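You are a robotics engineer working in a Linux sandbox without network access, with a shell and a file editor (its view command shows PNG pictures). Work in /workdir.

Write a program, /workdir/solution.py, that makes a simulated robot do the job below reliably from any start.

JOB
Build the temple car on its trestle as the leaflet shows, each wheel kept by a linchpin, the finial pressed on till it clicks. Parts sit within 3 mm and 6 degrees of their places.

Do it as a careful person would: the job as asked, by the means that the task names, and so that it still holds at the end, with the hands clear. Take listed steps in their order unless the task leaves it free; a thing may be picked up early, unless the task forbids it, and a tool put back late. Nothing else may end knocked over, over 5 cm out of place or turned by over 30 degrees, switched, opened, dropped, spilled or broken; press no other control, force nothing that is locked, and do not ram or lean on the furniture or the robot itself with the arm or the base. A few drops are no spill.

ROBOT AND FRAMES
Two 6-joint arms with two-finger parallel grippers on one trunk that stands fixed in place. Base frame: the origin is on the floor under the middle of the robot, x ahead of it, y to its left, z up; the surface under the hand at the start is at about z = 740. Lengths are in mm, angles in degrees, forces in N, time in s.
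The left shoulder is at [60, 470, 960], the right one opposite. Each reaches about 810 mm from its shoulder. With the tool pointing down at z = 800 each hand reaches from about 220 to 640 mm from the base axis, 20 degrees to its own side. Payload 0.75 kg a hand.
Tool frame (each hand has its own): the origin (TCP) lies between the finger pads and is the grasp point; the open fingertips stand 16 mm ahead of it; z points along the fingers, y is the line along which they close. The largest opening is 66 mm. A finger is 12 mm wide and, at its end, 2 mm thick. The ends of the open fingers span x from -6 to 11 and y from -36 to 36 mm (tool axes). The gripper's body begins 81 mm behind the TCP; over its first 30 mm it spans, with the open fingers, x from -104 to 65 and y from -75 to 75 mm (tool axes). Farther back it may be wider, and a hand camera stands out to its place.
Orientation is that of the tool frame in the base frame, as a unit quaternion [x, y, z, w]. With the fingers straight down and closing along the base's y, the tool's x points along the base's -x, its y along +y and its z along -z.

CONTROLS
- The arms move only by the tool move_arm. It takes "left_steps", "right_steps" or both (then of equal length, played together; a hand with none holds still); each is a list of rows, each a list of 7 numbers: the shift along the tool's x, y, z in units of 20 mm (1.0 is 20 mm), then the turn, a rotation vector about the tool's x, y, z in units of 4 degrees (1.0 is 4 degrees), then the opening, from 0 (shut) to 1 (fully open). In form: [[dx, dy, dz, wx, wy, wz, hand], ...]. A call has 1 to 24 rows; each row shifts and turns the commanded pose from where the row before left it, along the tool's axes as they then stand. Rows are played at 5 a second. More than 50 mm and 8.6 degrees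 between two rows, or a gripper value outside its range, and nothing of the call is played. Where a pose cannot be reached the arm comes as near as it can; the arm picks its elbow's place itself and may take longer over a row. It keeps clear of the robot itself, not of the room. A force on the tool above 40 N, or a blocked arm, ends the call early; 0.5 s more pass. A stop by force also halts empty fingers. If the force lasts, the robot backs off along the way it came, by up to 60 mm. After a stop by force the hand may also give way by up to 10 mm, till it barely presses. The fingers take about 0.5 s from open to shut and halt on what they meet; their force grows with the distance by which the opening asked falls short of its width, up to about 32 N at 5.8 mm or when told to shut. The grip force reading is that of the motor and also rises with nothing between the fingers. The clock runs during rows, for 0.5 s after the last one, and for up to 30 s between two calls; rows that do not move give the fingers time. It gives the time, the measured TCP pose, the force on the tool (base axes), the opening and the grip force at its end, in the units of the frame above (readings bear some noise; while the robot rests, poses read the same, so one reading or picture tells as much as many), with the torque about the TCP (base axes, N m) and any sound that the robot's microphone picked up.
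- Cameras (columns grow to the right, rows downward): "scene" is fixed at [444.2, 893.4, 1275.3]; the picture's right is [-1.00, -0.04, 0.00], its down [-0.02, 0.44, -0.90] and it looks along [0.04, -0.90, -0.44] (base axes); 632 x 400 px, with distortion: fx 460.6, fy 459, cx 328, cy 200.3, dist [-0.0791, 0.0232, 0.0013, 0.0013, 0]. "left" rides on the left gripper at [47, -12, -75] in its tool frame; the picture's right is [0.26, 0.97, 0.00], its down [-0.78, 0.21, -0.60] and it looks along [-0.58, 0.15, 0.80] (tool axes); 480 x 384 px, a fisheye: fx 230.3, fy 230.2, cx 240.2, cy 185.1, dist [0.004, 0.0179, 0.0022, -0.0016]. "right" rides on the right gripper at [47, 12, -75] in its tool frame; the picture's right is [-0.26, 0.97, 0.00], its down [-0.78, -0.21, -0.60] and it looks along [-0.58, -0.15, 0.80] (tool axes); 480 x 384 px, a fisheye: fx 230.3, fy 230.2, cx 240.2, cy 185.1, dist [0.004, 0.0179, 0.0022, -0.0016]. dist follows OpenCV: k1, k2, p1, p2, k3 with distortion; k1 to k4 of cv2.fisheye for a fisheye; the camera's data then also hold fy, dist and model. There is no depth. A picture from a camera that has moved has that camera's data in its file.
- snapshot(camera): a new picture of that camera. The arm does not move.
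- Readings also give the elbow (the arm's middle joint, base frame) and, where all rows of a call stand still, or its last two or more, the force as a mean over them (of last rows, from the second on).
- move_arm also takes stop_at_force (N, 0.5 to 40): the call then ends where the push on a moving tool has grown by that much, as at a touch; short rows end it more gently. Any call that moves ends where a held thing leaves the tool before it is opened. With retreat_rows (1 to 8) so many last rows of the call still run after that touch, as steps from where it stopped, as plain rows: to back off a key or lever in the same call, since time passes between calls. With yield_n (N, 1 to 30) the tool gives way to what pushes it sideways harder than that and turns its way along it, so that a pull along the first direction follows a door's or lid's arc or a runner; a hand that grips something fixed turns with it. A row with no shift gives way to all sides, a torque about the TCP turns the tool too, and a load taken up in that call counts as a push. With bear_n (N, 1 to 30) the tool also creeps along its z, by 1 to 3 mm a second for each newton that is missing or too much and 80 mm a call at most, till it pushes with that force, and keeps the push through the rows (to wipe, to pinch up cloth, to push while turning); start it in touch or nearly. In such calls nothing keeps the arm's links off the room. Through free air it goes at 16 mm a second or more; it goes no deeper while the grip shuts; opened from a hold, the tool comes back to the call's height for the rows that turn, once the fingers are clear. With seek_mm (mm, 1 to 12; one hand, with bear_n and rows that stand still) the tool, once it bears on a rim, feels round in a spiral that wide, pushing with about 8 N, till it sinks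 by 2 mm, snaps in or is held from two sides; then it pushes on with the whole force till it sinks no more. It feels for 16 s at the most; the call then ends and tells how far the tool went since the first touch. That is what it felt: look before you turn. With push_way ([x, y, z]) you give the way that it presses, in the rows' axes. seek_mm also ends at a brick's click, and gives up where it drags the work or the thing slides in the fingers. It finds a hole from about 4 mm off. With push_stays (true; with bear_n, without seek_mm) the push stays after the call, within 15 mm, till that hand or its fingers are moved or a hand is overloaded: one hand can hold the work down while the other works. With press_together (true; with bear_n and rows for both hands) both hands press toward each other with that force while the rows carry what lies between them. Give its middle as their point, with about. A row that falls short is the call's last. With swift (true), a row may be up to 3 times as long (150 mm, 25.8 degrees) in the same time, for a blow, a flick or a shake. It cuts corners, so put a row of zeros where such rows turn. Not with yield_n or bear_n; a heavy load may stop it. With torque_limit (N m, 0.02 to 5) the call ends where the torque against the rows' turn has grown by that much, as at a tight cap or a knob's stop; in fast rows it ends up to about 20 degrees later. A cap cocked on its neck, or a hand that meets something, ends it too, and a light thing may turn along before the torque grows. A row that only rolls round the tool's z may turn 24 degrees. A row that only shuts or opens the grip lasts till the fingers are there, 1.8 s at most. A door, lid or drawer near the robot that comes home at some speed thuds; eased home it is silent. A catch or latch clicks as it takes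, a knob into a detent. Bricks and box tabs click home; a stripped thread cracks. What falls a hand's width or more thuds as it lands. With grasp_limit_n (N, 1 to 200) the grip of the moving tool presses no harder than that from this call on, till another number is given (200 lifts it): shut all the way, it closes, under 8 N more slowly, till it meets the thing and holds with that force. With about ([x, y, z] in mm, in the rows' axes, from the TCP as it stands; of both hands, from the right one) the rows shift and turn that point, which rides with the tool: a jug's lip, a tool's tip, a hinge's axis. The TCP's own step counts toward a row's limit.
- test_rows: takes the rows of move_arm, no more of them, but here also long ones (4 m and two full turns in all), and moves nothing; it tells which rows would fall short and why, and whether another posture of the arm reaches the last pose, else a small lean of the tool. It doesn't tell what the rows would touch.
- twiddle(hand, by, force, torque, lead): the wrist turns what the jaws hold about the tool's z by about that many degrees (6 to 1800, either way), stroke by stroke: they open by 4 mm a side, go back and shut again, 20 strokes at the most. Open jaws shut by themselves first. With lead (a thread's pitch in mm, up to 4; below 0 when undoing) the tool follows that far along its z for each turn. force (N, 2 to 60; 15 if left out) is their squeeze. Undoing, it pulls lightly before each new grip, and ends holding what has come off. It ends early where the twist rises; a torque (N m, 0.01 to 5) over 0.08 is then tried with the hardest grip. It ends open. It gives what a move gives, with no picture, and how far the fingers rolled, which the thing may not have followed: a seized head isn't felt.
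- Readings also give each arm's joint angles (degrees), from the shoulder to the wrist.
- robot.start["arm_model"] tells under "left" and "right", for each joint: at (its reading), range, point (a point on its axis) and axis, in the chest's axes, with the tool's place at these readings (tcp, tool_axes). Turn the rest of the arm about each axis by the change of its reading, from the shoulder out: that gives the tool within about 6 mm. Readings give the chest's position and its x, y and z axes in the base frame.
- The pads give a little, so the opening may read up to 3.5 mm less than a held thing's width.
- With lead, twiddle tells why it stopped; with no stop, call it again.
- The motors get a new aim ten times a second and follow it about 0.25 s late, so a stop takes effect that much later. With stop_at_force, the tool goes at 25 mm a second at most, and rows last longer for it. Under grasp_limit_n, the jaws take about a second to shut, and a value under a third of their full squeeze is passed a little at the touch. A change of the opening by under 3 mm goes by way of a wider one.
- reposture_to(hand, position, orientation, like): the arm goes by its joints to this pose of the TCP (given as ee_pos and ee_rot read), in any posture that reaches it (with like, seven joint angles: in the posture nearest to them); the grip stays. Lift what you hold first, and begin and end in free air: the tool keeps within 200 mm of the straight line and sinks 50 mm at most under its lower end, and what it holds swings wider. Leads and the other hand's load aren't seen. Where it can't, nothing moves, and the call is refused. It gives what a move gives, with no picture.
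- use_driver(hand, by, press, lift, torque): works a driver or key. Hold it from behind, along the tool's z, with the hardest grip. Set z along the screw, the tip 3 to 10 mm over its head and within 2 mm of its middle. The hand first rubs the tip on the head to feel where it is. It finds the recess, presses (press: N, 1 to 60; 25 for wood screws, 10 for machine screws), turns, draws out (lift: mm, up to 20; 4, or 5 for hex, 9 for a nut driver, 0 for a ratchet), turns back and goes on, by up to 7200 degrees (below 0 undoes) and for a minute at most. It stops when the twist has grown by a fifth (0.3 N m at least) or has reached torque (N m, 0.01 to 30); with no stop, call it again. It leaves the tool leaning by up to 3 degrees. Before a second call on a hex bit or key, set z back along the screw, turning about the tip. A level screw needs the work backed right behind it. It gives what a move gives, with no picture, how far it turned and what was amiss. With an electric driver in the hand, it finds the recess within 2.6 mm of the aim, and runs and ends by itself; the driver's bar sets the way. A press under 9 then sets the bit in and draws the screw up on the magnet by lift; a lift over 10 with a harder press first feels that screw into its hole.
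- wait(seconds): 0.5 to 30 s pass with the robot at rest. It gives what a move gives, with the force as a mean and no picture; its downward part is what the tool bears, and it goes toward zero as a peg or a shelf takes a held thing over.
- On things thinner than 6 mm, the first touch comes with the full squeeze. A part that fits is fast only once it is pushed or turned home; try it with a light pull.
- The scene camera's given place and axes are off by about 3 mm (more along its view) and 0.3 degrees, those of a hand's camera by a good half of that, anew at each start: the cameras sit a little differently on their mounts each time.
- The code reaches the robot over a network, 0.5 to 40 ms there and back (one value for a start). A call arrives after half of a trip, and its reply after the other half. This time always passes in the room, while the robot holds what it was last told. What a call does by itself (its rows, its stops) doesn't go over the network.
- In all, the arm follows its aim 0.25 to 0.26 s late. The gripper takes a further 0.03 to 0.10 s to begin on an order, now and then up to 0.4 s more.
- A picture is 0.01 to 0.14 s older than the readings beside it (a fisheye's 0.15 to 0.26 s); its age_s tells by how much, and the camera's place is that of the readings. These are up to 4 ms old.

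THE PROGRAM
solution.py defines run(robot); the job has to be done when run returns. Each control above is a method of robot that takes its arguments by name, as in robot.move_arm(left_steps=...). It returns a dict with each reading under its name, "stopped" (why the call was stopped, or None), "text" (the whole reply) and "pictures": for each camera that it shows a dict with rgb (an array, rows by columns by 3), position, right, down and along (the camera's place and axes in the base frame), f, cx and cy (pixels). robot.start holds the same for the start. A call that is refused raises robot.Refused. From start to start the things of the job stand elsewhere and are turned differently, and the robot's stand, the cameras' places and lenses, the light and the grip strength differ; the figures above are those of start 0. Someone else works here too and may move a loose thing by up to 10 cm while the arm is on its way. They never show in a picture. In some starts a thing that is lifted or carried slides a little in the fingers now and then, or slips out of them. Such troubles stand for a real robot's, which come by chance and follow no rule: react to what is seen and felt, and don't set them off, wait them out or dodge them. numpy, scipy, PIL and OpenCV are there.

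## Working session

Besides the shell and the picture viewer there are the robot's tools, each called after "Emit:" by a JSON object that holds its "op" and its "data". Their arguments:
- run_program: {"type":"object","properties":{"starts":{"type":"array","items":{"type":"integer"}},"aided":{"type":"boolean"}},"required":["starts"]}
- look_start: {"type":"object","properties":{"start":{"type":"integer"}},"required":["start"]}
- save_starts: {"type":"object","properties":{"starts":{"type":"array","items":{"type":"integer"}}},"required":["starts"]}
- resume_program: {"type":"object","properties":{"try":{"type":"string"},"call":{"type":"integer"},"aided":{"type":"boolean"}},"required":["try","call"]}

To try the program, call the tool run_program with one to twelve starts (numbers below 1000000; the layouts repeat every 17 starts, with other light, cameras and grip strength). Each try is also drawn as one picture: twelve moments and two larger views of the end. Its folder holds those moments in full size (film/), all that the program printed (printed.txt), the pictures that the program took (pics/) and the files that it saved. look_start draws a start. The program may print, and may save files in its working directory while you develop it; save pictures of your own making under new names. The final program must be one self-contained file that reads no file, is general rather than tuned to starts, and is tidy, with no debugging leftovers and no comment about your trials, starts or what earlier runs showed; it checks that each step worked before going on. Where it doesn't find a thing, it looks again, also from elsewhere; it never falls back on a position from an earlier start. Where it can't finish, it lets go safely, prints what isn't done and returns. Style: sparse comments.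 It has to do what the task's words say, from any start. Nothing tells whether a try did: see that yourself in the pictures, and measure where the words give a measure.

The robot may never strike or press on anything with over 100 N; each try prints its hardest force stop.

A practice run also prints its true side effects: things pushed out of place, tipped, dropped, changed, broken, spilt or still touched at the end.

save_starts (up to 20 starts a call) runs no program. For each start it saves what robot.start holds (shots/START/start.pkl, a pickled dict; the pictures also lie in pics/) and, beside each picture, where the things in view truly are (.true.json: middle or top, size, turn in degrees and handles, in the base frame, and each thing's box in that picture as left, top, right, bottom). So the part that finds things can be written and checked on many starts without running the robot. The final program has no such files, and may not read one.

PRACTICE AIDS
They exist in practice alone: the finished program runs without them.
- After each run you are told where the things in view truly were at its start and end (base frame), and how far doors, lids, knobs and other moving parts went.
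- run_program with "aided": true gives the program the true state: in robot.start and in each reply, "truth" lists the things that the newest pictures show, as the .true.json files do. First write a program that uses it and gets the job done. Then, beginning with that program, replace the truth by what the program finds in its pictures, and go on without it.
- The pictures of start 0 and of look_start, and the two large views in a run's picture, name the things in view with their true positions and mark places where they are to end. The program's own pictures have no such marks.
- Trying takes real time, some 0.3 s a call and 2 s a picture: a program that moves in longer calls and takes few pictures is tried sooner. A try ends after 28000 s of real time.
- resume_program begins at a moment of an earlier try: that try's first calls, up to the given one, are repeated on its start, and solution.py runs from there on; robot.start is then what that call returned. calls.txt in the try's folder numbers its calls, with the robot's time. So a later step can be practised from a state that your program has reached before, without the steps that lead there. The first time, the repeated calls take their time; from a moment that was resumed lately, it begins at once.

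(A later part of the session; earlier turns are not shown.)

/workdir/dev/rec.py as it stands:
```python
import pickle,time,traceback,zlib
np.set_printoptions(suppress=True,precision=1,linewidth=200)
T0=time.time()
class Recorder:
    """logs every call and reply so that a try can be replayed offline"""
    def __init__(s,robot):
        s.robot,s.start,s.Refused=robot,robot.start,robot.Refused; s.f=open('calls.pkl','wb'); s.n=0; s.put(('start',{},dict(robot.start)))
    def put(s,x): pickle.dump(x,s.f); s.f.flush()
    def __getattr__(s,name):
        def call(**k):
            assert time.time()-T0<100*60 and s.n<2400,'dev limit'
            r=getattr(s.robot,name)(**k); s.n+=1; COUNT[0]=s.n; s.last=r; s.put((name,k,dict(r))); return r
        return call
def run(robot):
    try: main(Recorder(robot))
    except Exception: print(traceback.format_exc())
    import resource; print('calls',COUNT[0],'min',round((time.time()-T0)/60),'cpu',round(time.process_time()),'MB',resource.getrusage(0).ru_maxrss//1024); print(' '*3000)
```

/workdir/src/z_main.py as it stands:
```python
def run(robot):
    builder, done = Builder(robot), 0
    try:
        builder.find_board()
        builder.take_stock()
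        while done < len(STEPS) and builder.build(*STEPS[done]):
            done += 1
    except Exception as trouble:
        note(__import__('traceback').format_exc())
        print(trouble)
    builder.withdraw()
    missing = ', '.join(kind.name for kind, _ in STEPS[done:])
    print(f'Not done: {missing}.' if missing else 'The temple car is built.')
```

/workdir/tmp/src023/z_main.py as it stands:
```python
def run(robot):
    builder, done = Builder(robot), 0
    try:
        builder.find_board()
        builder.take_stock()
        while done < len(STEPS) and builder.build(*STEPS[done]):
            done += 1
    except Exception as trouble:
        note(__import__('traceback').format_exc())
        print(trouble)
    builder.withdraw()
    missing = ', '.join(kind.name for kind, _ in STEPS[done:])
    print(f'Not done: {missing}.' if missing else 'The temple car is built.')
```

```bash
cd /workdir && ls && cat build.sh && wc -l src/*
```

```text
__pycache__
build.sh
dev
pics
runs
shots
solution.py
src
start0
tmp
tools.py
#!/bin/sh
# build.sh dev [script]: recorder + notes; build.sh: the final file
cd /workdir
if [ "$1" = dev ]; then shift; { cat src/[a-y]*.py; sed 's/^def run(/def main(/' src/z_main.py; cat "$@" dev/note.py dev/rec.py; } > solution.py
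else cat src/*.py | grep -v -e '^ *note(' -e '^ *sketch(' > solution.py; fi
python -m py_compile solution.py
  101 src/a_base.py
  181 src/b_shapes.py
  141 src/c_models.py
  200 src/d_vision.py
   92 src/dd_find.py
  243 src/e_arm.py
  123 src/f_motion.py
  229 src/g_sight.py
  150 src/h_grasp.py
  143 src/i_fit.py
  219 src/j_main.py
   13 src/z_main.py
 1835 total
```

```bash
cd /workdir && cat src/j_main.py src/z_main.py
```

```text
# ---------------------------------------------------------------- the job

class Builder(Fitter):
    """Follows the leaflet, and sets right what goes wrong on the way."""

    def errand(self, kind):
        """The next place that a part of this kind is to fill, and the run up to it."""
        place = [place for k, place in STEPS if k is kind][sum(p.fitted for p in self.parts if p.kind is kind)]
        return place, run_up(place[:3, 2], kind.depth)

    def in_the_way(self, kind, margin):
        """The loose parts that lie where the next part of a kind has to pass, the nearest first."""
        place = self.errand(kind)[0]
        path = [Thing(kind.shapes, pose=place @ frame(out * EZ)) for out in np.linspace(0, kind.depth + 7, 4)]
        gaps = {part: clearance(carried(part.pose[None], part.kind.balls), path, 99.0)[0] for part in self.loose()}
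        return [part for part in sorted(gaps, key=gaps.get) if gaps[part] < margin]

    def cramped(self, kind):
        """Whether no hand has room at the next place of a kind."""
        return all((costs > 18).all() for count in (24, 72)
                   for _, _, costs in self.styles(Part(kind), *self.errand(kind), count).values())

    def free_spots(self, part):
        """Spots on the mat with room for a part: some that both arms reach, and some for each arm."""
        size, spots = norm(part.kind.skin - part.kind.middle, axis=1).max(), []
        grid = np.mgrid[-160:91:15, -345:346:15, 29:30].reshape(3, -1).T
        ring = np.c_[np.vstack([r * turns(EZ, circle(10))[:, :3, 0] for r in (0, size / 2, size)]), [28] * 30]
        yard = Thing([], [Box(span(80), span(125), (0, 60), 'none')])
        tight = clearance(np.c_[grid, 0 * grid[:, 0]][:, None] + ring, self.things(part) + [yard], 0.0)
        far = cdist(grid, [arm.base[:3, 3] for arm in self.arms])
        for reach, count in (far.max(1), 3), (far[:, 0].clip(450), 5), (far[:, 1].clip(450), 7):
            for spot in grid[(reach + 3 * tight ** 2).argsort()] * (1, 1, 0):
                if len(spots) < count and all(norm(spot - other) > 70 for other in spots):
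                    spots.append(spot)
        return spots

    def stations(self, part):
        """Poses in which a part can rest on the free spots, by the effort of fitting it from there."""
        kind, pose, found = part.kind, part.pose, []
        styles = self.styles(part, *self.errand(kind), 36)
        for spot, tilt in itertools.product(self.free_spots(part), kind.rests[:1 if kind in (PILLAR, ROOF) else 2]):
            for yaw in circle(12)[:3] if kind is ROOF else circle(8 if 0 < tilt < 180 else 1):
                part.pose = resting(kind, spot, turns(EZ, [yaw]) @ turns(EY, tilt * DEG))[0]
                rolling = abs(part.pose[1, 2]) + np.sin(tilt * DEG)
                found.append((min(self.best_grasp(part, styles).cost, HOPELESS) + rolling, part.pose))
        part.pose = pose
        return sorted(found, key=first)

    def plan(self, parts, due):
        """The grasp that best gets one of the parts to its place, by way of a station if need be or if it is early."""
        kind, plans = parts[0].kind, [(np.inf, None)]
        place, lift = self.errand(kind)
        for count in (24, 72) if due else ():
            styles = self.styles(parts[0], place, lift, count)
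            for part in parts:
                grasp = self.best_grasp(part, styles)
                plans.append((grasp.cost - part.middle[1] * np.sign(place[1, 3]) / 400, grasp))
            if min(cost for cost, _ in plans) < 4.5:
                break
        if min(cost for cost, _ in plans) > 8:
            for part in parts:
                easiest = self.best_grasp(part, self.styles(part, count=72))
                plans.append((easiest.cost + 15, easiest))
                for then, station in self.stations(part)[:12] if easiest.cost < np.inf else ():
                    if easiest.cost + then + 2 < min(cost for cost, _ in plans):
                        grasp = self.best_grasp(part, self.styles(part, station))
                        plans.append((grasp.cost + then + 1, grasp))
        return min(plans, key=first)

    def hemming(self, part):
        """The nearest loose parts, if a hand could get at this one without them."""
        parts = self.parts
        others = sorted(self.loose(), key=lambda other: norm(other.middle - part.middle))[1:]
        for count in 1, 2, 3:
            self.parts = [p for p in parts if p not in others[:count]]
            cost, self.parts = self.best_grasp(part, self.styles(part, count=72)).cost, parts
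            if cost < HOPELESS:
                return others[:count]
        return []

    def choose(self, parts, due):
        """The best grasp of one of the parts, or else of a neighbour that has to go first."""
        cost, grasp = self.plan(parts, due)
        for other in self.hemming(parts[0])[::-1] if cost > 2 * HOPELESS else ():
            cost, grasp = min((cost, grasp), self.plan([other], False), key=first)
            if cost < HOPELESS:
                break
        if cost == np.inf:
            for part in parts:
                part.doubtful = True
            raise Trouble(f'the {parts[0].kind.name} is out of reach')
        note('==', grasp.part.kind.name, self.errand(grasp.part.kind)[0][:3, 3], grasp.arm.name, grasp.cost, cost, 'tilt', np.arctan2(-grasp.tool[2, 0], -grasp.tool[2, 2]) / DEG, grasp.part.middle, grasp.arm.reply['clock'])
        return grasp

    def hand_over(self, giver, goals, most):
        """Passes the held part to the other hand, if that can then bring it to one of the goals."""
        part, taker, found = giver.load, giver.other, []
        ways = turns(EZ, circle(12))[:, None] @ turns(EY, np.array([95, 115, 135]) * DEG)
        ways = (ways[:, :, None] @ turns(EZ, circle(8))).reshape(-1, 4, 4)
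        postures = giver.solve(frame((-130, (giver.base + taker.base)[1, 3] / 2, 170)) @ ways)
        for giver.q in postures[strain(postures).argsort()[:30]]:
            part.pose = giver.tool() @ giver.hold
            if self.room(giver, giver.q[None], giver.width, giver.hold, part)[0] > 25:
                for extra, styles in goals:
                    grasp = self.best_grasp(part, {taker: styles[taker]}, giver.things())
                    found.append((grasp.cost + extra + strain(giver.q), giver.q, grasp))
        giver.read(giver.reply)
        cost, posture, grasp = min(found, key=first, default=(np.inf, None, None))
        note('handover', cost, posture is not None and posture / DEG)
        if cost > most:
            return False
        self.travel(giver, posture, 28)
        giver.busy = True
        self.approach(grasp)
        if self.measure_hold(giver, [self.close_up(arm, part.middle) for arm in self.arms]) < FAINT:
            giver.astray = True
            raise Trouble(f'the {part.kind.name} cannot be made out in the fingers')
        self.close_on(grasp)
        taker.engaged = False
        self.let_go(giver)
        return True

    def deliver(self, arm, due):
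        """Fits the held part, or else gets it into a better grasp or out of the way."""
        part, (place, lift) = arm.load, self.errand(arm.load.kind)
        if arm.astray:
            return self.lay_down(arm)
        if due and self.aim_at(arm, place, lift)[1] < HOPELESS:
            return self.put(arm, place, place[:3, 2], part.kind.depth)
        stations = self.stations(part)
        cost, station = min(((then + self.aim_at(arm, pose, 18 * EZ)[1], pose) for then, pose in stations),
                            key=first)
        if cost > 14:
            goals = [(stations[0][0], self.styles(part, stations[0][1]))] + [(0, self.styles(part, place, lift))] * due
            if self.hand_over(arm, goals, min(cost, HOPELESS)):
                return
        note('set down', cost, station[:3, 3], station[:3, 2])
        return self.put(arm, station) if cost < np.inf else self.lay_down(arm)

    def lay_down(self, arm):
        """Lowers a part, however it lies in the fingers, till it meets the mat, and lets go."""
        part, kind = arm.load, arm.load.kind
        ways = turns(EZ, circle(12))[:, None] @ turns(EY, np.array([125, 150, 175]) * DEG)
        ways = (ways[:, :, None] @ turns(EZ, circle(12))).reshape(-1, 4, 4) @ frame(-TIP)
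        ways[:, 2, 3] -= carried(ways @ arm.hold, kind.balls)[..., 2].min(1).clip(None, -8)
        tools = np.concatenate([frame(spot) @ ways for spot in self.free_spots(part)])
        cost = self.effort(arm, part, tools, np.full(len(tools), arm.width), 8, 45 * EZ)
        cost += 3 * np.abs(np.arccos((tools @ arm.hold)[:, 2, 2].clip(-1, 1)) - kind.rests[0] * DEG)
        if cost.min() == np.inf:
            raise Trouble(f'there is no room to lay the {kind.name} down')
        tool = tools[cost.argmin()]
        self.travel(arm, arm.solve(shifted(tool, 45 * EZ)), 28)
        for level in np.arange(42, 5 - apply(tool, TIP)[2], -3):
            arm.step(shifted(tool, level * EZ))
            if arm.miss[2] < -5:
                break
        self.let_go(arm)

    def tidy(self):
        """Frees the hands after a mishap, and finds again what is not where it was."""
        for arm in self.arms:
            arm.busy = arm.slipped = False
        for arm in self.arms:
            if (part := arm.load) and arm.width < (arm.girth / 2 if arm.engaged else 1.2):
                print(f'the {part.kind.name} has left the fingers')
                arm.load = None
                if not arm.engaged:
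                    fall = cast(self.things(part), part.middle, -EZ[None])[0].clip(0, 300)
                    part.pose = shifted(part.pose, (20 - fall) * EZ)
            if arm.engaged and arm.load and not arm.clicked:
                arm.relax()
                self.draw_out(arm, part.way_off() or [15 * EZ])
            elif arm.engaged:
                self.let_go(arm)
        if not any(arm.load for arm in self.arms):
            doubtful = [part for part in self.loose() if part.doubtful]
            for part in doubtful:
                self.study(part)
            if any(part.pose is None for part in doubtful):
                self.take_stock()

    def build(self, kind, place):
        """Works on one step of the leaflet until its part is seen to sit in its place."""
        for _ in range(30):
            try:
                for arm in self.arms:
                    arm.clicked &= kind is FINIAL
                self.tidy()
                for part in self.loose():
                    if part.kind is kind and (self.arms[0].clicked if kind is FINIAL else part.sits_at(place)):
                        part.pose, part.fitted = place, True
                        return True
                holders = [arm for arm in self.arms if arm.load]
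                strays = self.in_the_way(kind, 60 if not holders and self.cramped(kind) else 8)
                if holders:
                    self.deliver(holders[0], holders[0].load.kind is kind and not strays)
                elif parts := strays[:1] or [part for part in self.loose() if part.kind is kind]:
                    self.pick(self.choose(parts, parts[0].kind is kind))
                else:
                    self.take_stock()
            except (Trouble, self.robot.Refused) as trouble:
                note('TROUBLE')
                print(trouble)
        return False

    def withdraw(self):
        """Lays down what is still held and takes both hands clear."""
        for arm in 2 * self.arms:
            arm.busy = arm.slipped = False
            try:
                if arm.engaged:
                    self.let_go(arm)
                if arm.load:
                    self.lay_down(arm)
                self.park(arm)
            except (Trouble, self.robot.Refused) as trouble:
                print(trouble)


def run(robot):
    builder, done = Builder(robot), 0
    try:
        builder.find_board()
        builder.take_stock()
        while done < len(STEPS) and builder.build(*STEPS[done]):
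            done += 1
    except Exception as trouble:
        note(__import__('traceback').format_exc())
        print(trouble)
    builder.withdraw()
    missing = ', '.join(kind.name for kind, _ in STEPS[done:])
    print(f'Not done: {missing}.' if missing else 'The temple car is built.')
```

```bash
cd /workdir && cat src/i_fit.py src/h_grasp.py
```

```text
# ---------------------------------------------------------------- putting on

FAINT = 0.18


class Fitter(Hands):
    """Brings a held part to its place."""

    def aim_at(self, arm, place, lift):
        """The place, spun about its axis as suits the arm best, and the effort."""
        goals = place @ turns(EZ, circle(4 if arm.load.kind is ROOF else 180))
        tools = goals @ inv(arm.hold)
        cost = self.effort(arm, arm.load, tools, np.full(len(goals), arm.width + 1), 6, lift)
        cost += 0.1 * np.nan_to_num(norm(arm.solve(tools) - arm.q, axis=1))
        return goals[cost.argmin()], cost.min()

    def close_up(self, arm, mouth, kind=None):
        """A view that is true to what a part goes onto, and in which the hands hide no more than they do."""
        view = self.look(arm)
        if kind:
            below = {ROOF: PILLAR, ORANGE: ROOF, BLUE: ROOF, WHITE: ROOF, FINIAL: ROOF}.get(kind)
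            outline = Outline(view, [p for p in self.parts if p.kind is below and p.fitted] or [self.car],
                              self.things() + view.hands + [self.leaflet], 2)
            outline.bold /= 1 + (norm(outline.x - mouth, axis=1) / (15 + kind.radius)) ** 4
            fit = Fit([outline], mouth, spread(1.0 if below else 0.5, 0.01)).fine()
            view.pose = inv(fit.move) @ view.pose
            note('  close up', arm.name, fit.nudge[:3], fit.share, fit.count, view.pose[:3, 3] - mouth)
        view.usable = view.lens
        return view

    def observe(self, arm, mouth, axis, anew):
        """The arms that see the place, once the other hand's camera has been brought to another side of it."""
        own, last = (unit((a.tool() @ a.mount)[:3, 3] - mouth) for a in (arm, arm.other))

        def favour(ways):
            cost = 3 * (ways @ own) ** 2 + 2 * anew * (ways @ last > 0.95)
            cost += 8 * (np.abs(ways @ axis) - 0.65) ** 2 if arm.load.kind is WHEEL else 2 * (ways @ axis) ** 2
            if arm.load.kind is PIN:
                for up in 12, 22, 32:
                    ground = cast(self.things(arm.load) + [self.leaflet], mouth + up * axis, -ways)[1]
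                    cost += 0.15 * (ground != PAINT['mat']) + 0.2 * (ground == PAINT['none'])
            return cost

        marks = mouth + np.array([(4 * a, 4 * b, z) for a, b in CORNERS for z in (2, 14)]) @ swing(EZ, axis).T
        arm.busy, arm.other.opening = True, OPEN
        there = self.face(arm.other, mouth + 5 * axis, favour, (170, 210, 260, 330), marks, (arm.load,))
        return [arm] + [arm.other] * there

    def measure_hold(self, arm, views):
        """Finds how the part lies in the fingers, and tells how well the views bear that out."""
        part, tool, found = arm.load, arm.tool(), []
        pad = apply(tool, TIP - 6 * EZ)

        def match(turn, rough, backdrop):
            part.pose = frame(pad, rot(turn * DEG * tool[:3, 1])) @ frame(-pad) @ tool @ arm.hold
            cov = spread((4, 1, 4), (3, 8, 3), tool) if rough else spread((1, 0.5, 1), (1.5, 3, 1.5), tool)
            part.backdrop = backdrop
            fit = self.refine(part, views, cov, pad, rough)
            part.backdrop, change = None, norm(offset(part.pose, tool @ arm.hold) * np.repeat((1, 40), 3))
            return fit.share * np.interp(change, (2, 5, 30), (1 - 0.1 * rough, 0.87, 0.7)), change, part.pose

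        # As the light falls, a linchpin's shank is darker or brighter than the table behind it.
        backdrops = ['mat', 'socket'] if part.kind is PIN else [None]
        guesses = [180] * (180 in part.kind.rests) + [0, 10, -10, 25, -25, 45, -45, 65, -65]
        for turn, rough in [(0, False)] + [(turn, True) for turn in guesses]:
            found.append(max((match(turn, rough, backdrop) for backdrop in backdrops), key=first))
            share, change, pose = max(found, key=first)
            if rough and share > 0.4 and sum(norm(other[2][:3, 2:] - pose[:3, 2:]) < 1.5 for other in found) > 1:
                break
        note('  hold', [round(f[0], 2) for f in found], offset(pose, tool @ arm.hold) / np.repeat((1, DEG), 3))
        if share > FAINT:
            arm.hold = inv(tool) @ pose
        part.pose = tool @ arm.hold
        sketch(self, views, part)
        if share > FAINT and change > 5:
            raise Trouble(f'the {part.kind.name} has slid in the fingers')
        return share

    def insert(self, arm, goal, axis, depth):
        """Feeds the held part in, step by step, until it is home or goes no farther."""
        def height():
            return (arm.load.pose - goal)[:3, 3] @ axis

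        level, free, trail = height(), arm.bias.copy(), []
        leeway = np.r_[2.5 + 2.5 * np.abs(axis), np.full(3, DEG)]
        floor = -1.5 * axis[2]
        while height() > floor + 0.7 and (len(trail) < 6 or trail[-5] - trail[-1] > 1) and not arm.clicked:
            stride = 5 if 7 < height() < depth - 6 else 2
            level = max(np.clip(level - stride, height() - stride - 1.5, height() - 1), floor)
            arm.step(shifted(goal, level * axis), arm.hold)
            if height() > depth + 1:
                free = arm.bias.copy()
            arm.bias = np.clip(arm.bias, free - leeway, free + leeway)
            trail.append(height())
            note('   in', round(level, 1), (arm.load.pose - goal)[:3, 3], arm.miss[3:] / DEG, arm.bias[:3], arm.reply[arm.name + '_force'])
            if height() < 1.5 and level <= floor and trail[-2:][0] - trail[-1] < 0.3:
                break
        if arm.load.kind is not FINIAL or not depth:
            return height() < 2 + axis[2] * min(depth / 4, 3.5) or not depth
        for _ in range(20):
            if arm.clicked or height() > depth - 4:
                break
            arm.step(shifted(goal, (height() - 4) * axis), arm.hold)
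            note('   press', (arm.load.pose - goal)[:3, 3], arm.bias[:3], arm.reply[arm.name + '_force'], arm.width)
        return arm.clicked

    def put(self, arm, place, axis=EZ, depth=0.0):
        """Brings the held part to a place along an axis, lets go, and sees where it has come to rest."""
        part, kind, lift = arm.load, arm.load.kind, run_up(axis, depth)
        mouth = apply(place, (kind.low + depth) * EZ) if depth else apply(place, kind.middle)
        goal, share = self.aim_at(arm, place, lift)[0], 0
        self.travel(arm, arm.solve(shifted(goal, lift) @ inv(arm.hold)), 28)
        for attempt in range(6):
            if attempt % 2 == 0 or share < 0.3:
                eyes = self.observe(arm, mouth, axis, attempt > 0)
            arm.glide(shifted(goal, run_up(axis, depth, 12)), arm.hold, 3)
            share = self.measure_hold(arm, [self.close_up(eye, mouth, kind) for eye in eyes])
            if share < (FAINT if attempt else 0.3):
                continue
            if kind is not ROOF:
                goal = frame(goal[:3, 3], swing(part.pose[:3, 2], goal[:3, 2]) @ part.pose[:3, :3])
            target = shifted(goal, swing(EZ, axis) @ rot(attempt * np.pi / 2 * EZ) @ EX * 0.8 * (attempt > 1))
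            arm.engaged = True
            arm.glide(shifted(target, run_up(axis, depth, 7)), arm.hold, 2)
            if self.insert(arm, target, axis, depth):
                break
            note('JAM', kind.name, (arm.load.pose - goal)[:3, 3])
            arm.relax()
            for short in (7, 18):
                arm.glide(shifted(goal, run_up(axis, depth, short)), arm.hold, 6)
            arm.engaged = False
        else:
            arm.astray = True
            raise Trouble(f'the {kind.name} would not go on')
        self.let_go(arm)
        part.pose, part.confirmed = goal, 0
        views = [self.close_up(eye, mouth, kind) for eye in eyes]
        fit = self.refine(part, views, spread(1.5, 3))
        part.doubtful = fit.share < 0.3 or not part.sits_at(place)
        note('placed', kind.name, offset(part.pose, goal) / np.repeat((1, DEG), 3), fit.share)
        sketch(self, views, part)


# ---------------------------------------------------------------- picking up

TIP = np.array((3.4, 0, 16.8))
HOPELESS = 25.0
Grasp = collections.namedtuple('Grasp', 'cost arm part flip tool width way')


@functools.cache
def grasps(kind, count):
    """Tool poses in a part's frame by style and spin, with each style's width and drawback."""
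    tools, widths, costs = [], [], []
    bites = [(3.5, 0), (6, 0), (10, 0)] + [(4, 0.22), (4, 0.45)] * (count > 24 and kind.grips[0][1] > 15)
    for (height, radius), tilt, (bite, aside) in itertools.product(kind.grips, circle(count * 5 // 4), bites):
        rise = 2 * np.sin(tilt) ** 2 * (height < kind.low + 8)
        grip = -aside * radius * np.sign(np.sin(tilt)), 0, height + rise
        tool = frame(grip) @ turns(EY, np.pi - tilt) @ frame(bite * EZ - TIP)
        if clearance(carried(tool[None], hand_balls('left', 2 * radius + 3)), [Thing(kind.shapes)])[0] > 0:
            tools.append(turns(EZ, circle(count)) @ tool)
            widths.append(radius * (2 - 0.3 * aside ** 2))
            costs.append(0.4 - 0.4 * np.cos(tilt - 0.6) + 5 / bite + 11 * aside + 0.5 * (height != kind.grips[0][0]))
    return np.array(tools), np.outer(widths, np.ones(count)), np.outer(costs, np.ones(count))


class Hands(Sight):
    """Chooses grasps and picks parts up."""

    def effort(self, arm, part, tools, widths, slack, way, extra=()):
        """How awkward it is to bring the open fingers to each tool pose, and to shift the part along its way."""
        stages = [tools @ frame(-back * EZ) for back in (0, 18, 45)]
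        q = arm.solve(np.array(stages + [frame(shift) @ tools for shift in np.reshape(way, (-1, 3))[-2:]]))
        cost = strain(q).max(0)
        board, *things = *self.things(part), *self.fences, *extra
        checks = ((q[:1], [board], slack, 1.5, -2), (q[:1], things, slack, 3, -4), (q[:1], things, -2, 1.2, -4),
                  (q[1:3], things + [board], slack, 3, -4), (q[3:], things + [board], 0, 3, -4))
        for width, (postures, some, gape, near, least) in itertools.product(np.unique(widths), checks):
            k = np.isfinite(cost) & (widths == width)
            gap = clearance(arm.balls(postures[:, k], min(width + gape, OPEN)) * (1, 1, 1, 1.15), some, 12.0).min(0)
            cost[k] += np.where(gap > least, 2 * np.exp(-gap.clip(least) / near) - gap.clip(None, 0), np.inf)
        return cost

    def ways_out(self, part):
        """Series of shifts by which a part comes free: off its peg, or out from under things and up."""
        if any(arm.load is part for arm in self.arms):
            return [[np.zeros(3)]]
        if shifts := part.way_off():
            return [shifts]

        def gaps(shifts, things):
            return clearance(carried(part.pose, part.kind.balls) + (shifts @ np.eye(3, 4))[..., None, :], things, 4.0)

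        shifts = np.vstack([np.zeros(3)] + [far * turns(EZ, circle(16))[:, :3, 0] for far in (8, 16, 26, 40)])
        path = np.array([s * shifts + z * EZ for s, z in ((0.3, 2), (0.6, 2), *((1, z) for z in range(4, 60, 5)))])
        costs, ways = ((4 - gaps(path, self.things(part)[1:])) ** 2 + norm(shifts, axis=1) / 25).sum(0), []
        for shift in shifts[costs.argsort()[:(costs < 1.3 * costs.min() + 0.1).sum()]]:
            if all(norm((shift - way[-1])[:2]) > 25 for way in ways):
                lifts = shift + np.arange(35, 90, 10)[:, None] * EZ
                lift = lifts[gaps(lifts, self.things(part)).argmax()]
                ways.append([3 * EZ, shift + 3 * EZ, lift] if shift.any() else [lift])
        return ways

    def styles(self, part, goal=None, lift=20 * EZ, count=24):
        """For each arm, the grasps with which it can bring a part to a goal, with their costs."""
        found, period = {}, count // 4 if part.kind is ROOF else 1
        for arm in self.arms:
            tools, widths, costs = grasps(part.kind, count)
            if goal is not None:
                costs = costs + self.effort(arm, part, goal @ tools, widths, 6, lift)
                costs = np.tile(costs.reshape(len(tools), -1, period).min(1), count // period)
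            found[arm] = [a[np.isfinite(costs)] for a in (tools, widths, costs)]
        return found

    def best_grasp(self, part, styles, extra=()):
        """Which of these grasps suits the part best as it lies."""
        best = Grasp(np.inf, *6 * [None])
        for arm, flip, way in itertools.product(styles, part.kind.flips, self.ways_out(part)):
            tools, widths, costs = (a[styles[arm][2] < best.cost] for a in styles[arm])
            if len(tools):
                poses = part.pose @ flip @ tools
                costs += self.effort(arm, part, poses, widths, 8, way, extra)
                for tried in part.tried:
                    costs += 1.5 * np.exp(3 * ((poses * tried)[:, :3, :3].sum((1, 2)) - 3))
                if costs[k := costs.argmin()] < best.cost:
                    best = Grasp(costs[k], arm, part, flip, tools[k], widths[k], way)
        return best

    def standoff(self, arm, tool):
        """A pose back along the fingers from which the open hand can travel freely."""
        poses = np.array([shifted(tool @ frame(-far * EZ), up * EZ) for up in (0, 20) for far in (45, 60, 75, 30)])
        q = arm.solve(poses)
        good = np.isfinite(strain(q))
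        if not good.any():
            raise Trouble(f'the {arm.name} arm has no room to draw back')
        gaps = np.minimum(self.room(arm, q[good], arm.gape), self.apart(arm, q[good]) - 15)
        return poses[good][(gaps.clip(None, 14) - 12 * (np.flatnonzero(good) > 3)).argmax()]

    def approach(self, grasp):
        _, arm, part, flip, tool, width, way = grasp
        tool, slacks = part.pose @ flip @ tool, np.array([8, 10, 14])
        part.tried.append(tool)
        costs = self.effort(arm, part, np.array(3 * [tool]), width + slacks, 0, way) + 12 / slacks
        arm.opening = min(width + slacks[costs.argmin()], OPEN)
        self.travel(arm, arm.solve(self.standoff(arm, tool)))

    def close_on(self, grasp):
        _, arm, part, flip, tool, width, _ = grasp
        pose, arm.engaged, part.doubtful = part.pose @ flip, True, True
        arm.glide(pose @ tool @ frame(-12 * EZ))
        arm.glide(pose @ tool, stride=4)
        for _ in range(3):
            if norm(arm.miss[:3]) > 1.5:
                arm.step(pose @ tool)
        if norm(arm.miss[:3]) > 6:
            raise Trouble(f'the fingers do not get to the {part.kind.name}')
        arm.grip(width + 1.5)
        arm.grip(0)
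        note('gripped', width, arm.width, offset(arm.tool(), pose @ tool)[:3])
        if not -4 - width / 25 < arm.width - width < 2.5:
            raise Trouble(f'the fingers missed the {part.kind.name}')
        hold = inv(arm.tool()) @ pose
        arm.load, arm.hold, arm.girth = part, shifted(hold, -apply(hold @ tool, TIP) * EY), arm.width

    def pick(self, grasp):
        arm, part = grasp.arm, grasp.part
        self.approach(grasp)
        before = part.pose
        fit = self.refine(part, [self.look(arm)], spread((2, 2, 0.6), (1, 1, 3)), rough=True)
        note('before grasp', part.kind.name, offset(part.pose, before) / np.repeat((1, DEG), 3), fit.share, fit.count)
        if fit.share < 0.3 or norm(offset(part.pose, before) * np.repeat((1, 30), 3)) > 4:
            part.pose, part.doubtful = before, part.confirmed < 2
        for other in self.loose():
            if other.doubtful and norm(other.middle - part.middle) < 280:
                raise Trouble(f'the {other.kind.name} is not where it was seen')
        self.close_on(grasp)
        self.draw_out(arm, grasp.way)

    def draw_out(self, arm, shifts):
        start = arm.tool()
        for shift in shifts:
            arm.glide(shifted(start, shift), stride=9)
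        arm.engaged = False

    def let_go(self, arm):
        arm.load, arm.busy, arm.astray, arm.engaged = None, False, False, True
        arm.relax()
        arm.grip(arm.width + 8)
        arm.glide(arm.tool() @ frame(-10 * EZ), stride=5)
        arm.engaged = False
        arm.glide(self.standoff(arm, arm.tool(arm.want) @ frame(10 * EZ)), stride=18)
```

```bash
cd /workdir && cat src/g_sight.py src/f_motion.py
```

```text
# ---------------------------------------------------------------- seeing

def toward(way, weight=3.0):
    return lambda ways: weight * (1 - ways @ unit(way))


def deck_in(view):
    """Where a view shows the red deck, at its height."""
    grid = np.stack(np.meshgrid(np.arange(-220, 221, 4), np.arange(-340, 341, 4), DECK, indexing='ij'), -1)[:, :, 0]
    uv = view.pixels(grid)
    shade = lookup(view.tone, uv)
    red = np.float32((shade[..., 1] - 1.5 * shade[..., 2] > 0.1) & (shade[..., 1] > 0.03) & view.shows(uv))
    score = cv2.blur(red, (25, 35)) - 0.5 * cv2.blur(red, (35, 45))
    if score.max() > 0.5:
        return grid[np.unravel_index(score.argmax(), score.shape)] * (1, 1, 0)


class Sight(Room):
    """Takes pictures and keeps the model of the room true to them."""

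    def __init__(self, robot):
        super().__init__(robot)
        self.parts = [Part(*rack) for rack in RACKS]
        self.parts += [Part(kind) for kind in (ROOF, ORANGE, BLUE, SEAT, WHEEL, WHEEL, WHEEL, WHEEL, FINIAL, WHITE)]
        self.angles = itertools.count(0, 2.4)

    def register(self, view, pivot, cov, draws=1500):
        """Corrects the pose of a view by the edges of the board and the car."""
        for wide in (True, False):
            outline = Outline(view, [self.board, self.car], self.things())
            if wide:
                fit = Fit([outline], pivot, cov).rough(draws).fine((6, 4))
            else:
                fit = Fit([outline], view.pose[:3, 3], spread(3, 1)).fine()
            view.pose = inv(fit.move) @ view.pose
        return fit

    def look(self, arm):
        if arm.way.any():
            arm.settle()
        view = View(self.robot.snapshot(camera=arm.name)['pictures'][arm.name])
        view.balance(arm.white)
        if len(arm.sights) < 3 and not arm.load:
            self.find_fingers(arm, view)
        view.pose = arm.tool() @ arm.mount
        view.hide(arm.things() + arm.other.things())
        mat = cv2.erode(np.uint8(view.expect(self.things()) == PAINT['mat']), None) & view.usable[2::GRID, 2::GRID]
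        if mat.sum() > 200:
            arm.white = np.percentile(view.raw[2::GRID, 2::GRID][mat > 0], 60 if arm.sights else 75, axis=0)
            view.balance(arm.white)
        if arm.sights:
            cov, draws = (spread(8, 2), 3000) if len(arm.sights) < 5 else (spread(2, 0.5), 300)
            fit = self.register(view, view.pose[:3, 3], cov, draws)
        else:
            deck = deck_in(view)
            if deck is None:
                return None
            self.anchor(shifted(arm.stand @ inv(arm.shoulder), -deck), [a for a in self.arms if not a.sights])
            view.pose = shifted(view.pose, -deck)
            fit = self.register(view, DECK * EZ, spread((8, 8, 15), 3), 6000)
        if fit.share > 0.4 and fit.count > 60:
            arm.calibrate(view.pose, fit.cov)
        view.pose, view.hands = arm.tool() @ arm.mount, arm.things() + arm.other.things()
        view.hide(view.hands)
        for part in self.loose():
            if norm(part.middle - view.pose[:3, 3]) < 300 and part.confirmed < 2:
                fit = Fit([Outline(view, [part], self.things() + view.hands, 2)], part.middle, spread(1.5, 2)).fine()
                part.doubtful |= fit.total > 15 and fit.share < 0.12
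        return view

    def loose(self):
        return [part for part in self.things(*(arm.load for arm in self.arms))[3:] if not part.fitted]

    def find_fingers(self, arm, view):
        """Finds how the camera sits on the hand from the outline of the fingertips."""
        hand = Thing(*fingers(arm.width))
        arm.selfies.append((copy.copy(view), hand))
        for view, _ in arm.selfies:
            view.pose = MOUNT[arm.name]
        outlines = [Outline(view, [hand], [hand]) for view, hand in arm.selfies]
        fit = Fit(outlines, view.pose[:3, 3], spread((1.5, 1.5, 2.2), 0.15)).rough().fine()
        if fit.share > 0.4:
            arm.mount = inv(fit.move) @ MOUNT[arm.name]

    def find_board(self):
        for arm in self.arms:
            arm.repose()
        for arm, y in itertools.product(self.arms, (0, 120, -120, 0, 220, -220)):
            if not arm.sights and self.face(arm, (0, y, DECK), toward((-1, SIDE[arm.name], 3)), (340,)):
                self.look(arm)
        if not all(arm.sights for arm in self.arms):
            raise Trouble('the chassis is not to be seen')

    def survey(self, turn):
        views = []
        for arm in self.arms:
            arm.opening = OPEN
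            for spot, way in (((-150, 50, 0), (-0.3, 1, 3)), ((90, 130, 0), (0, 1, 2)), ((50, 320, 0), (0.3, 0.3, 2)),
                              ((-130, 300, 0), (0.5, 0.5, 2)), ((-120, 190, 0), (-1, 0.6, 2))):
                mirror = np.array((1, SIDE[arm.name], 1))
                if self.face(arm, spot * mirror, toward(rot(turn * EZ) @ way * mirror, 6), (290,)):
                    views.append(self.look(arm))
        return views

    def find_leaflet(self, views):
        """Finds the line along which the pale leaflet stands on the table."""
        grid, white = np.mgrid[120:400:4, -400:600:4, TABLE:TABLE + 1].T[0, :, :, None], np.array([PAINT['white']])
        odds, shown = sum(np.array(Evidence(view).explain(self.things()).odds(grid, white)) for view in views)
        x, y, yaw = np.mgrid[140:300:4, -100:340:8, -20:21].reshape(3, -1)
        poses = turns(EZ, yaw * DEG)
        poses[:, :3, 3] = np.c_[x, y, 0 * x + TABLE]

        def paleness(marks):
            spots = carried(poses, np.array([(*mark, 0, 0) for mark in marks]))[..., :2]
            return lookup(np.float32(odds / (shown + 0.5))[..., 0], (spots - grid[0, 0, 0, :2]) / 4).sum(1)

        along = np.linspace(-203, 203, 15)
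        score = paleness([(6, s) for s in along]) - paleness([(-6, s) for s in along] + [(6, -217), (6, 217)])
        if score.max() > 10:
            self.leaflet = leaflet_model(poses[score.argmax()])
        note('leaflet', score.max(), self.leaflet.pose[:3, 3])

    def refine(self, part, views, cov, pivot=None, rough=False):
        """Moves a part onto its edges in the views."""
        start, scene = part.pose, self.things(part) + [part, self.leaflet]
        pivot, nudge = part.middle if pivot is None else pivot, np.zeros(6)
        for reaches in [()] * rough + [(4, 2.5), (2.5, 1.5)]:
            outlines = [Outline(view, [part], scene + view.hands, max(2, 380 / norm(view.pose[:3, 3] - pivot)))
                        for view in views]
            for outline in outlines:
                outline.x = apply(start @ inv(part.pose), outline.x)
            fit = Fit(outlines, pivot, cov, nudge)
            nudge = (fit.fine(reaches) if reaches else fit.rough()).nudge
            part.pose = fit.move @ start
        return fit

    def judge(self, part, evidence, cov, rough=False):
        """Refines the guessed pose of a part and rates it by its edges and its colours."""
        fit = self.refine(part, [e.view for e in evidence], cov, rough=rough)
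        odds, area = sum(e.rate(part.kind, part.pose[None]) for e in evidence)[:, 0]
        return fit.share * fit.count / (fit.count + 8) + 0.5 * odds / (area + 0.3) - 0.04 * (part.pose[2, 2] < -0.5)

    def matches(self, part, evidence, ground):
        """Rated poses in which a part may lie on a grid of the ground."""
        kind, found = part.kind, []
        for spot in likely_spots(kind, evidence, ground)[:6]:
            near = sorted((e for e in evidence if e.odds(spot[None] + 12 * EZ, kind.paints[:1])[1][0]),
                          key=lambda e: norm(e.view.pose[:3, 3] - spot))[:5]
            around = ground[norm((ground - spot)[..., :2], axis=2) < kind.size].round()
            levels, flat = around[:, 2], np.zeros(3)
            guesses = [(z, flat, False) for z in np.unique(levels) if (levels == z).mean() > 0.15]
            guesses.append((levels.mean(), flat, True))
            if np.ptp(levels):
                steep = np.arctan2(np.ptp(levels), 0.9 * kind.radius)
                guesses.append((levels.min(), steep * unit(np.cross(np.cov(around.T)[2], EZ)), False))
            for (z, slope, leaning), tilt in itertools.product(guesses, kind.rests if near else ()):
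                part.pose = likely_pose(kind, near, np.r_[spot[:2], z], tilt, slope, leaning)
                leaning |= slope.any()
                cov = spread(3, 12) if leaning else spread((3, 3, 0.4), (0.7, 0.7, 12))
                for rough in False, True:
                    score = self.judge(part, near, cov, rough)
                    gap = clearance(carried(part.pose[None], kind.balls), self.things(part), 12.0)[0]
                    found.append((score - 0.03 * abs(gap) - 0.05 * leaning, part.pose))
                    if score < 0.1:
                        break
            if any(score > 0.55 for score, _ in found):
                break
        return found

    def haunts(self, part):
        """Where a part is believed to be, and where it may have stayed behind on the car."""
        kind, place = STEPS[sum(p.fitted for p in self.parts)]
        poses = [] if part.pose is None else [part.pose]
        if part.kind is kind and part.tried and not any(p.way_off() for p in self.loose() if p is not part):
            poses += [place @ frame(out * EZ) for out in np.arange(0, kind.depth, 4)]
        return poses

    def find(self, parts, views, near=None):
        """Looks for parts in the views: at their haunts, on the board and the table, and on the car."""
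        x, y = np.arange(-256, 200, 4.0), np.arange(-540, 541, 4.0)
        if near is not None:
            x, y = (a[np.abs(a - np.clip(b, a[0], a[-1])) < 150] for a, b in zip((x, y), near))
        grid = np.stack(np.meshgrid(x, y, 0, indexing='ij'), -1)[:, :, 0]
        rays = unit(grid.reshape(-1, 3) - 1e5 * EZ)
        evidence = [Evidence(view).explain(self.things(*parts) + [self.leaflet]) for view in views]
        for part in parts:
            found = [(0.25 if near is None else max(0.25, 0.4 - 0.05 * part.losses), None)]
            for part.pose in self.haunts(part) if views else ():
                found.append((self.judge(part, evidence, spread(2, 4)) - 0.05, part.pose))
            for below in [self.board], [self.board, self.car] + [p for p in self.parts if p.fitted]:
                heights = 1e5 + cast(below, 1e5 * EZ, rays)[0] * rays[:, 2]
                found += self.matches(part, evidence, grid + heights.reshape(len(x), -1, 1) * EZ) if views else []
                score, part.pose = max(found, key=first)
                if score > 0.45:
                    break
            part.doubtful = part.pose is not None and score < 0.5
            if part.pose is not None:
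                evidence = [e.explain([part]) for e in evidence]
            note('found', part.kind.name, score, part.pose is not None and (part.middle, part.pose[:3, 2]))

    def study(self, part):
        """Looks closely, from two sides, at the spot where a part should be."""
        spot = part.middle
        arm = min(self.arms, key=lambda arm: norm(arm.base[:3, 3] - spot))
        views, way, arm.opening = [], unit((arm.base[:3, 3] - spot) * (1, 1, 0)), OPEN
        marks = spot + 12 * np.array([(a, b, 0.5) for a, b in CORNERS])
        for turn in (0.9, -0.9):
            if self.face(arm, spot, toward(rot(turn * EZ) @ way + 1.2 * EZ, 5), (220, 270), marks, (part,)):
                views.append(self.look(arm))
        self.find([part], views, spot)
        part.confirmed = part.confirmed + 1 if part.pose is not None and norm(part.middle - spot) < 3 else 0
        part.doubtful, part.losses = False, part.losses + (part.pose is None)

    def take_stock(self):
        """Finds all loose parts, and looks again from elsewhere for those that it misses."""
        for _ in range(3):
            views = self.survey(next(self.angles))
            if views:
                self.find_leaflet(views)
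            self.fences = [self.leaflet]
            note('errors', [a.errors / np.repeat((DEG, 1, DEG), (6, 3, 3)) for a in self.arms], [a.base[:3, 3] for a in self.arms])
            self.find([part for part in self.parts if part.pose is None], views)
            for part in self.loose():
                if part.doubtful:
                    self.study(part)
            if all(part.pose is not None for part in self.parts):
                return


# ---------------------------------------------------------------- getting about

class Room:
    """What stands where, and how the arms get past it."""

    def __init__(self, robot):
        self.robot = robot
        self.arms = left, right = [Arm(robot, name) for name in SIDE]
        left.other, right.other = right, left
        self.board, self.car = board_model(), car_model()
        self.leaflet = leaflet_model(frame((160, 130, TABLE)), 330)
        self.trunk = Thing([], [Box((-300, 200), span(610), (0, 835), 'none')] +
                           [Box(span(90, 60), span(90, 470 * s), (835, 900), 'none') for s in (1, -1)])
        self.parts, self.fences = [], [self.leaflet, Thing([], [Box(span(260), span(460), (0, 100), 'none')])]
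        self.anchor(frame((-520, 0, -760)), self.arms)

    def anchor(self, base, arms):
        self.trunk.pose = base
        for arm in arms:
            arm.stand = arm.base = base @ arm.shoulder

    def things(self, *but):
        parts = [p for p in self.parts if p.pose is not None and p not in but]
        return [self.board, self.car, self.trunk] + parts

    def room(self, arm, q, width, hold=None, load=None, but=()):
        """The gap between the things and an arm in the postures q, with what it holds."""
        balls = arm.balls(q, width)
        if load:
            balls = np.concatenate([balls, carried(arm.tool(q) @ hold, load.kind.balls)], -2)
        return clearance(balls, self.things(load, arm.other.load, *but) + self.fences)

    def body(self, arm, q):
        balls = arm.balls(q, arm.gape)[..., arm.coarse, :]
        if arm.load:
            balls = np.concatenate([balls, carried(arm.tool(q) @ arm.hold, arm.load.kind.balls[::3])], -2)
        return balls

    def apart(self, arm, q):
        """The gap between the two arms."""
        a, b = self.body(arm, q), self.body(arm.other, arm.other.q)
        gap = cdist(a[..., :3].reshape(-1, 3), b[:, :3]) - b[:, 3]
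        return (gap.min(1).reshape(a.shape[:-1]) - a[..., 3]).min(-1)

    def route(self, arm, goal):
        """The shortest of a family of joint paths that rise, cross over and come down."""
        def gaps(q):
            return np.minimum(self.room(arm, q, arm.gape, arm.hold, arm.load), self.apart(arm, q) - 15)

        ends = np.array([arm.q, goal])
        tips, tight = arm.tool(ends)[:, :3, 3], gaps(ends)

        @functools.cache
        def free(i, j, margin):
            q = np.linspace(nodes[i], nodes[j], int(lengths[i, j] / (1.6 * DEG)) + 2)
            need = np.minimum(tight - 2, 0.5 * margin) + margin / 120 * cdist(arm.tool(q)[:, :3, 3], tips)
            return all((gaps(q[k]) > need[k].min(1).clip(None, margin)).all() for k in np.s_[::4, :])

        lifts = [(0, -s, e, 0, 0, 0) for s, e in ((0, 0), (4, 0), (4, 6), (8, 2), (9, 12), (6, -8), (14, 5), (16, 20),
                                                  (14, -12), (24, 12), (24, -15), (36, 30), (24, 45), (45, 70))]
        nodes = np.clip((ends[:, None] + np.array(lifts) * DEG).reshape(-1, 6), *(LIMITS + [[-0.1], [0.08]]))
        nodes = np.vstack([nodes, np.r_[ends[:, 0].mean(), 0, 85 * DEG, ends[:, 3:].mean(0)]])
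        lengths = cdist(*2 * [nodes * (1, 1, 0.8, 0.4, 0.4, 0.25)])
        n = len(lifts)
        paths = [list(dict.fromkeys((0, i, *via, n + j, n))) for i in range(n) for j in range(n) for via in ((), (-1,))]
        paths.sort(key=lambda p: lengths[p[:-1], p[1:]].sum() + 0.03 * len(p))
        for margin, path in itertools.product((24, 10), paths):
            if all(free(*edge, margin) for edge in sorted(zip(path, path[1:]), key=lambda edge: lengths[edge])):
                return nodes[path]

    def travel(self, arm, goal, pace=36.0):
        if not np.isfinite(goal).all():
            raise Trouble(f'the {arm.name} arm is at the end of its reach')
        path = self.route(arm, goal) if self.apart(arm, goal) > 15 else None
        if path is None and not arm.other.busy:
            if not self.park(arm.other) and self.park(arm):
                self.park(arm.other)
            path = self.route(arm, goal)
        if path is None:
            arm.astray = bool(arm.load)
            raise Trouble(f'no free way for the {arm.name} arm')
        arm.follow(path, pace)

    def park(self, arm):
        goal = np.array([-10 * SIDE[arm.name], 0, 95, 0, 60, 0]) * DEG
        if np.abs(arm.q - goal).max() > 3 * DEG:
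            if (path := self.route(arm, goal)) is None:
                return False
            arm.follow(path)
        return True

    def vantages(self, arm, spot, favour, distances=(190, 240), marks=None, but=()):
        """Postures from which the arm's camera sees the spot, the best first."""
        sight = inv(arm.mount @ turns(EX, 21 * DEG))
        ways = turns(EZ, np.arange(0, 360, 15) * DEG)[:, None] @ turns(EY, np.arange(107, 180, 13) * DEG)
        ways = (ways[..., None, :, :] @ turns(EZ, np.arange(0, 360, 30) * DEG)).reshape(-1, 4, 4)
        tools = np.concatenate([frame(spot) @ ways @ frame(-far * EZ) @ sight for far in distances])
        q, eyes = arm.solve(tools), (tools @ arm.mount)[:, :3, 3]
        cost = strain(q) + favour(unit(eyes - spot)) + norm(eyes - spot, axis=1) / 200
        cost += 0.25 * np.nan_to_num(norm(q - arm.q, axis=1))
        order = np.argsort(cost)[:min(np.isfinite(cost).sum(), 600)]
        for some in np.array_split(order, len(order) // 40 + 1):
            good = self.room(arm, q[some], arm.gape, arm.hold, arm.load) > 26
            if arm.other.busy:
                good &= self.apart(arm, q[some]) > 50
            for k in some[good]:
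                if marks is not None:
                    hands = arm.other.things() if arm.other.busy else []
                    far = cast(self.things(*but) + hands, eyes[k], unit(marks - eyes[k]))[0]
                    if (far > norm(marks - eyes[k], axis=1) - 2).mean() < 0.6:
                        continue
                yield q[k]

    def face(self, arm, spot, favour, *args, **kwargs):
        for q in itertools.islice(self.vantages(arm, np.asarray(spot, float), favour, *args, **kwargs), 0, 30, 6):
            try:
                self.travel(arm, q)
                return True
            except Trouble as trouble:
                print(trouble)
        return False
```

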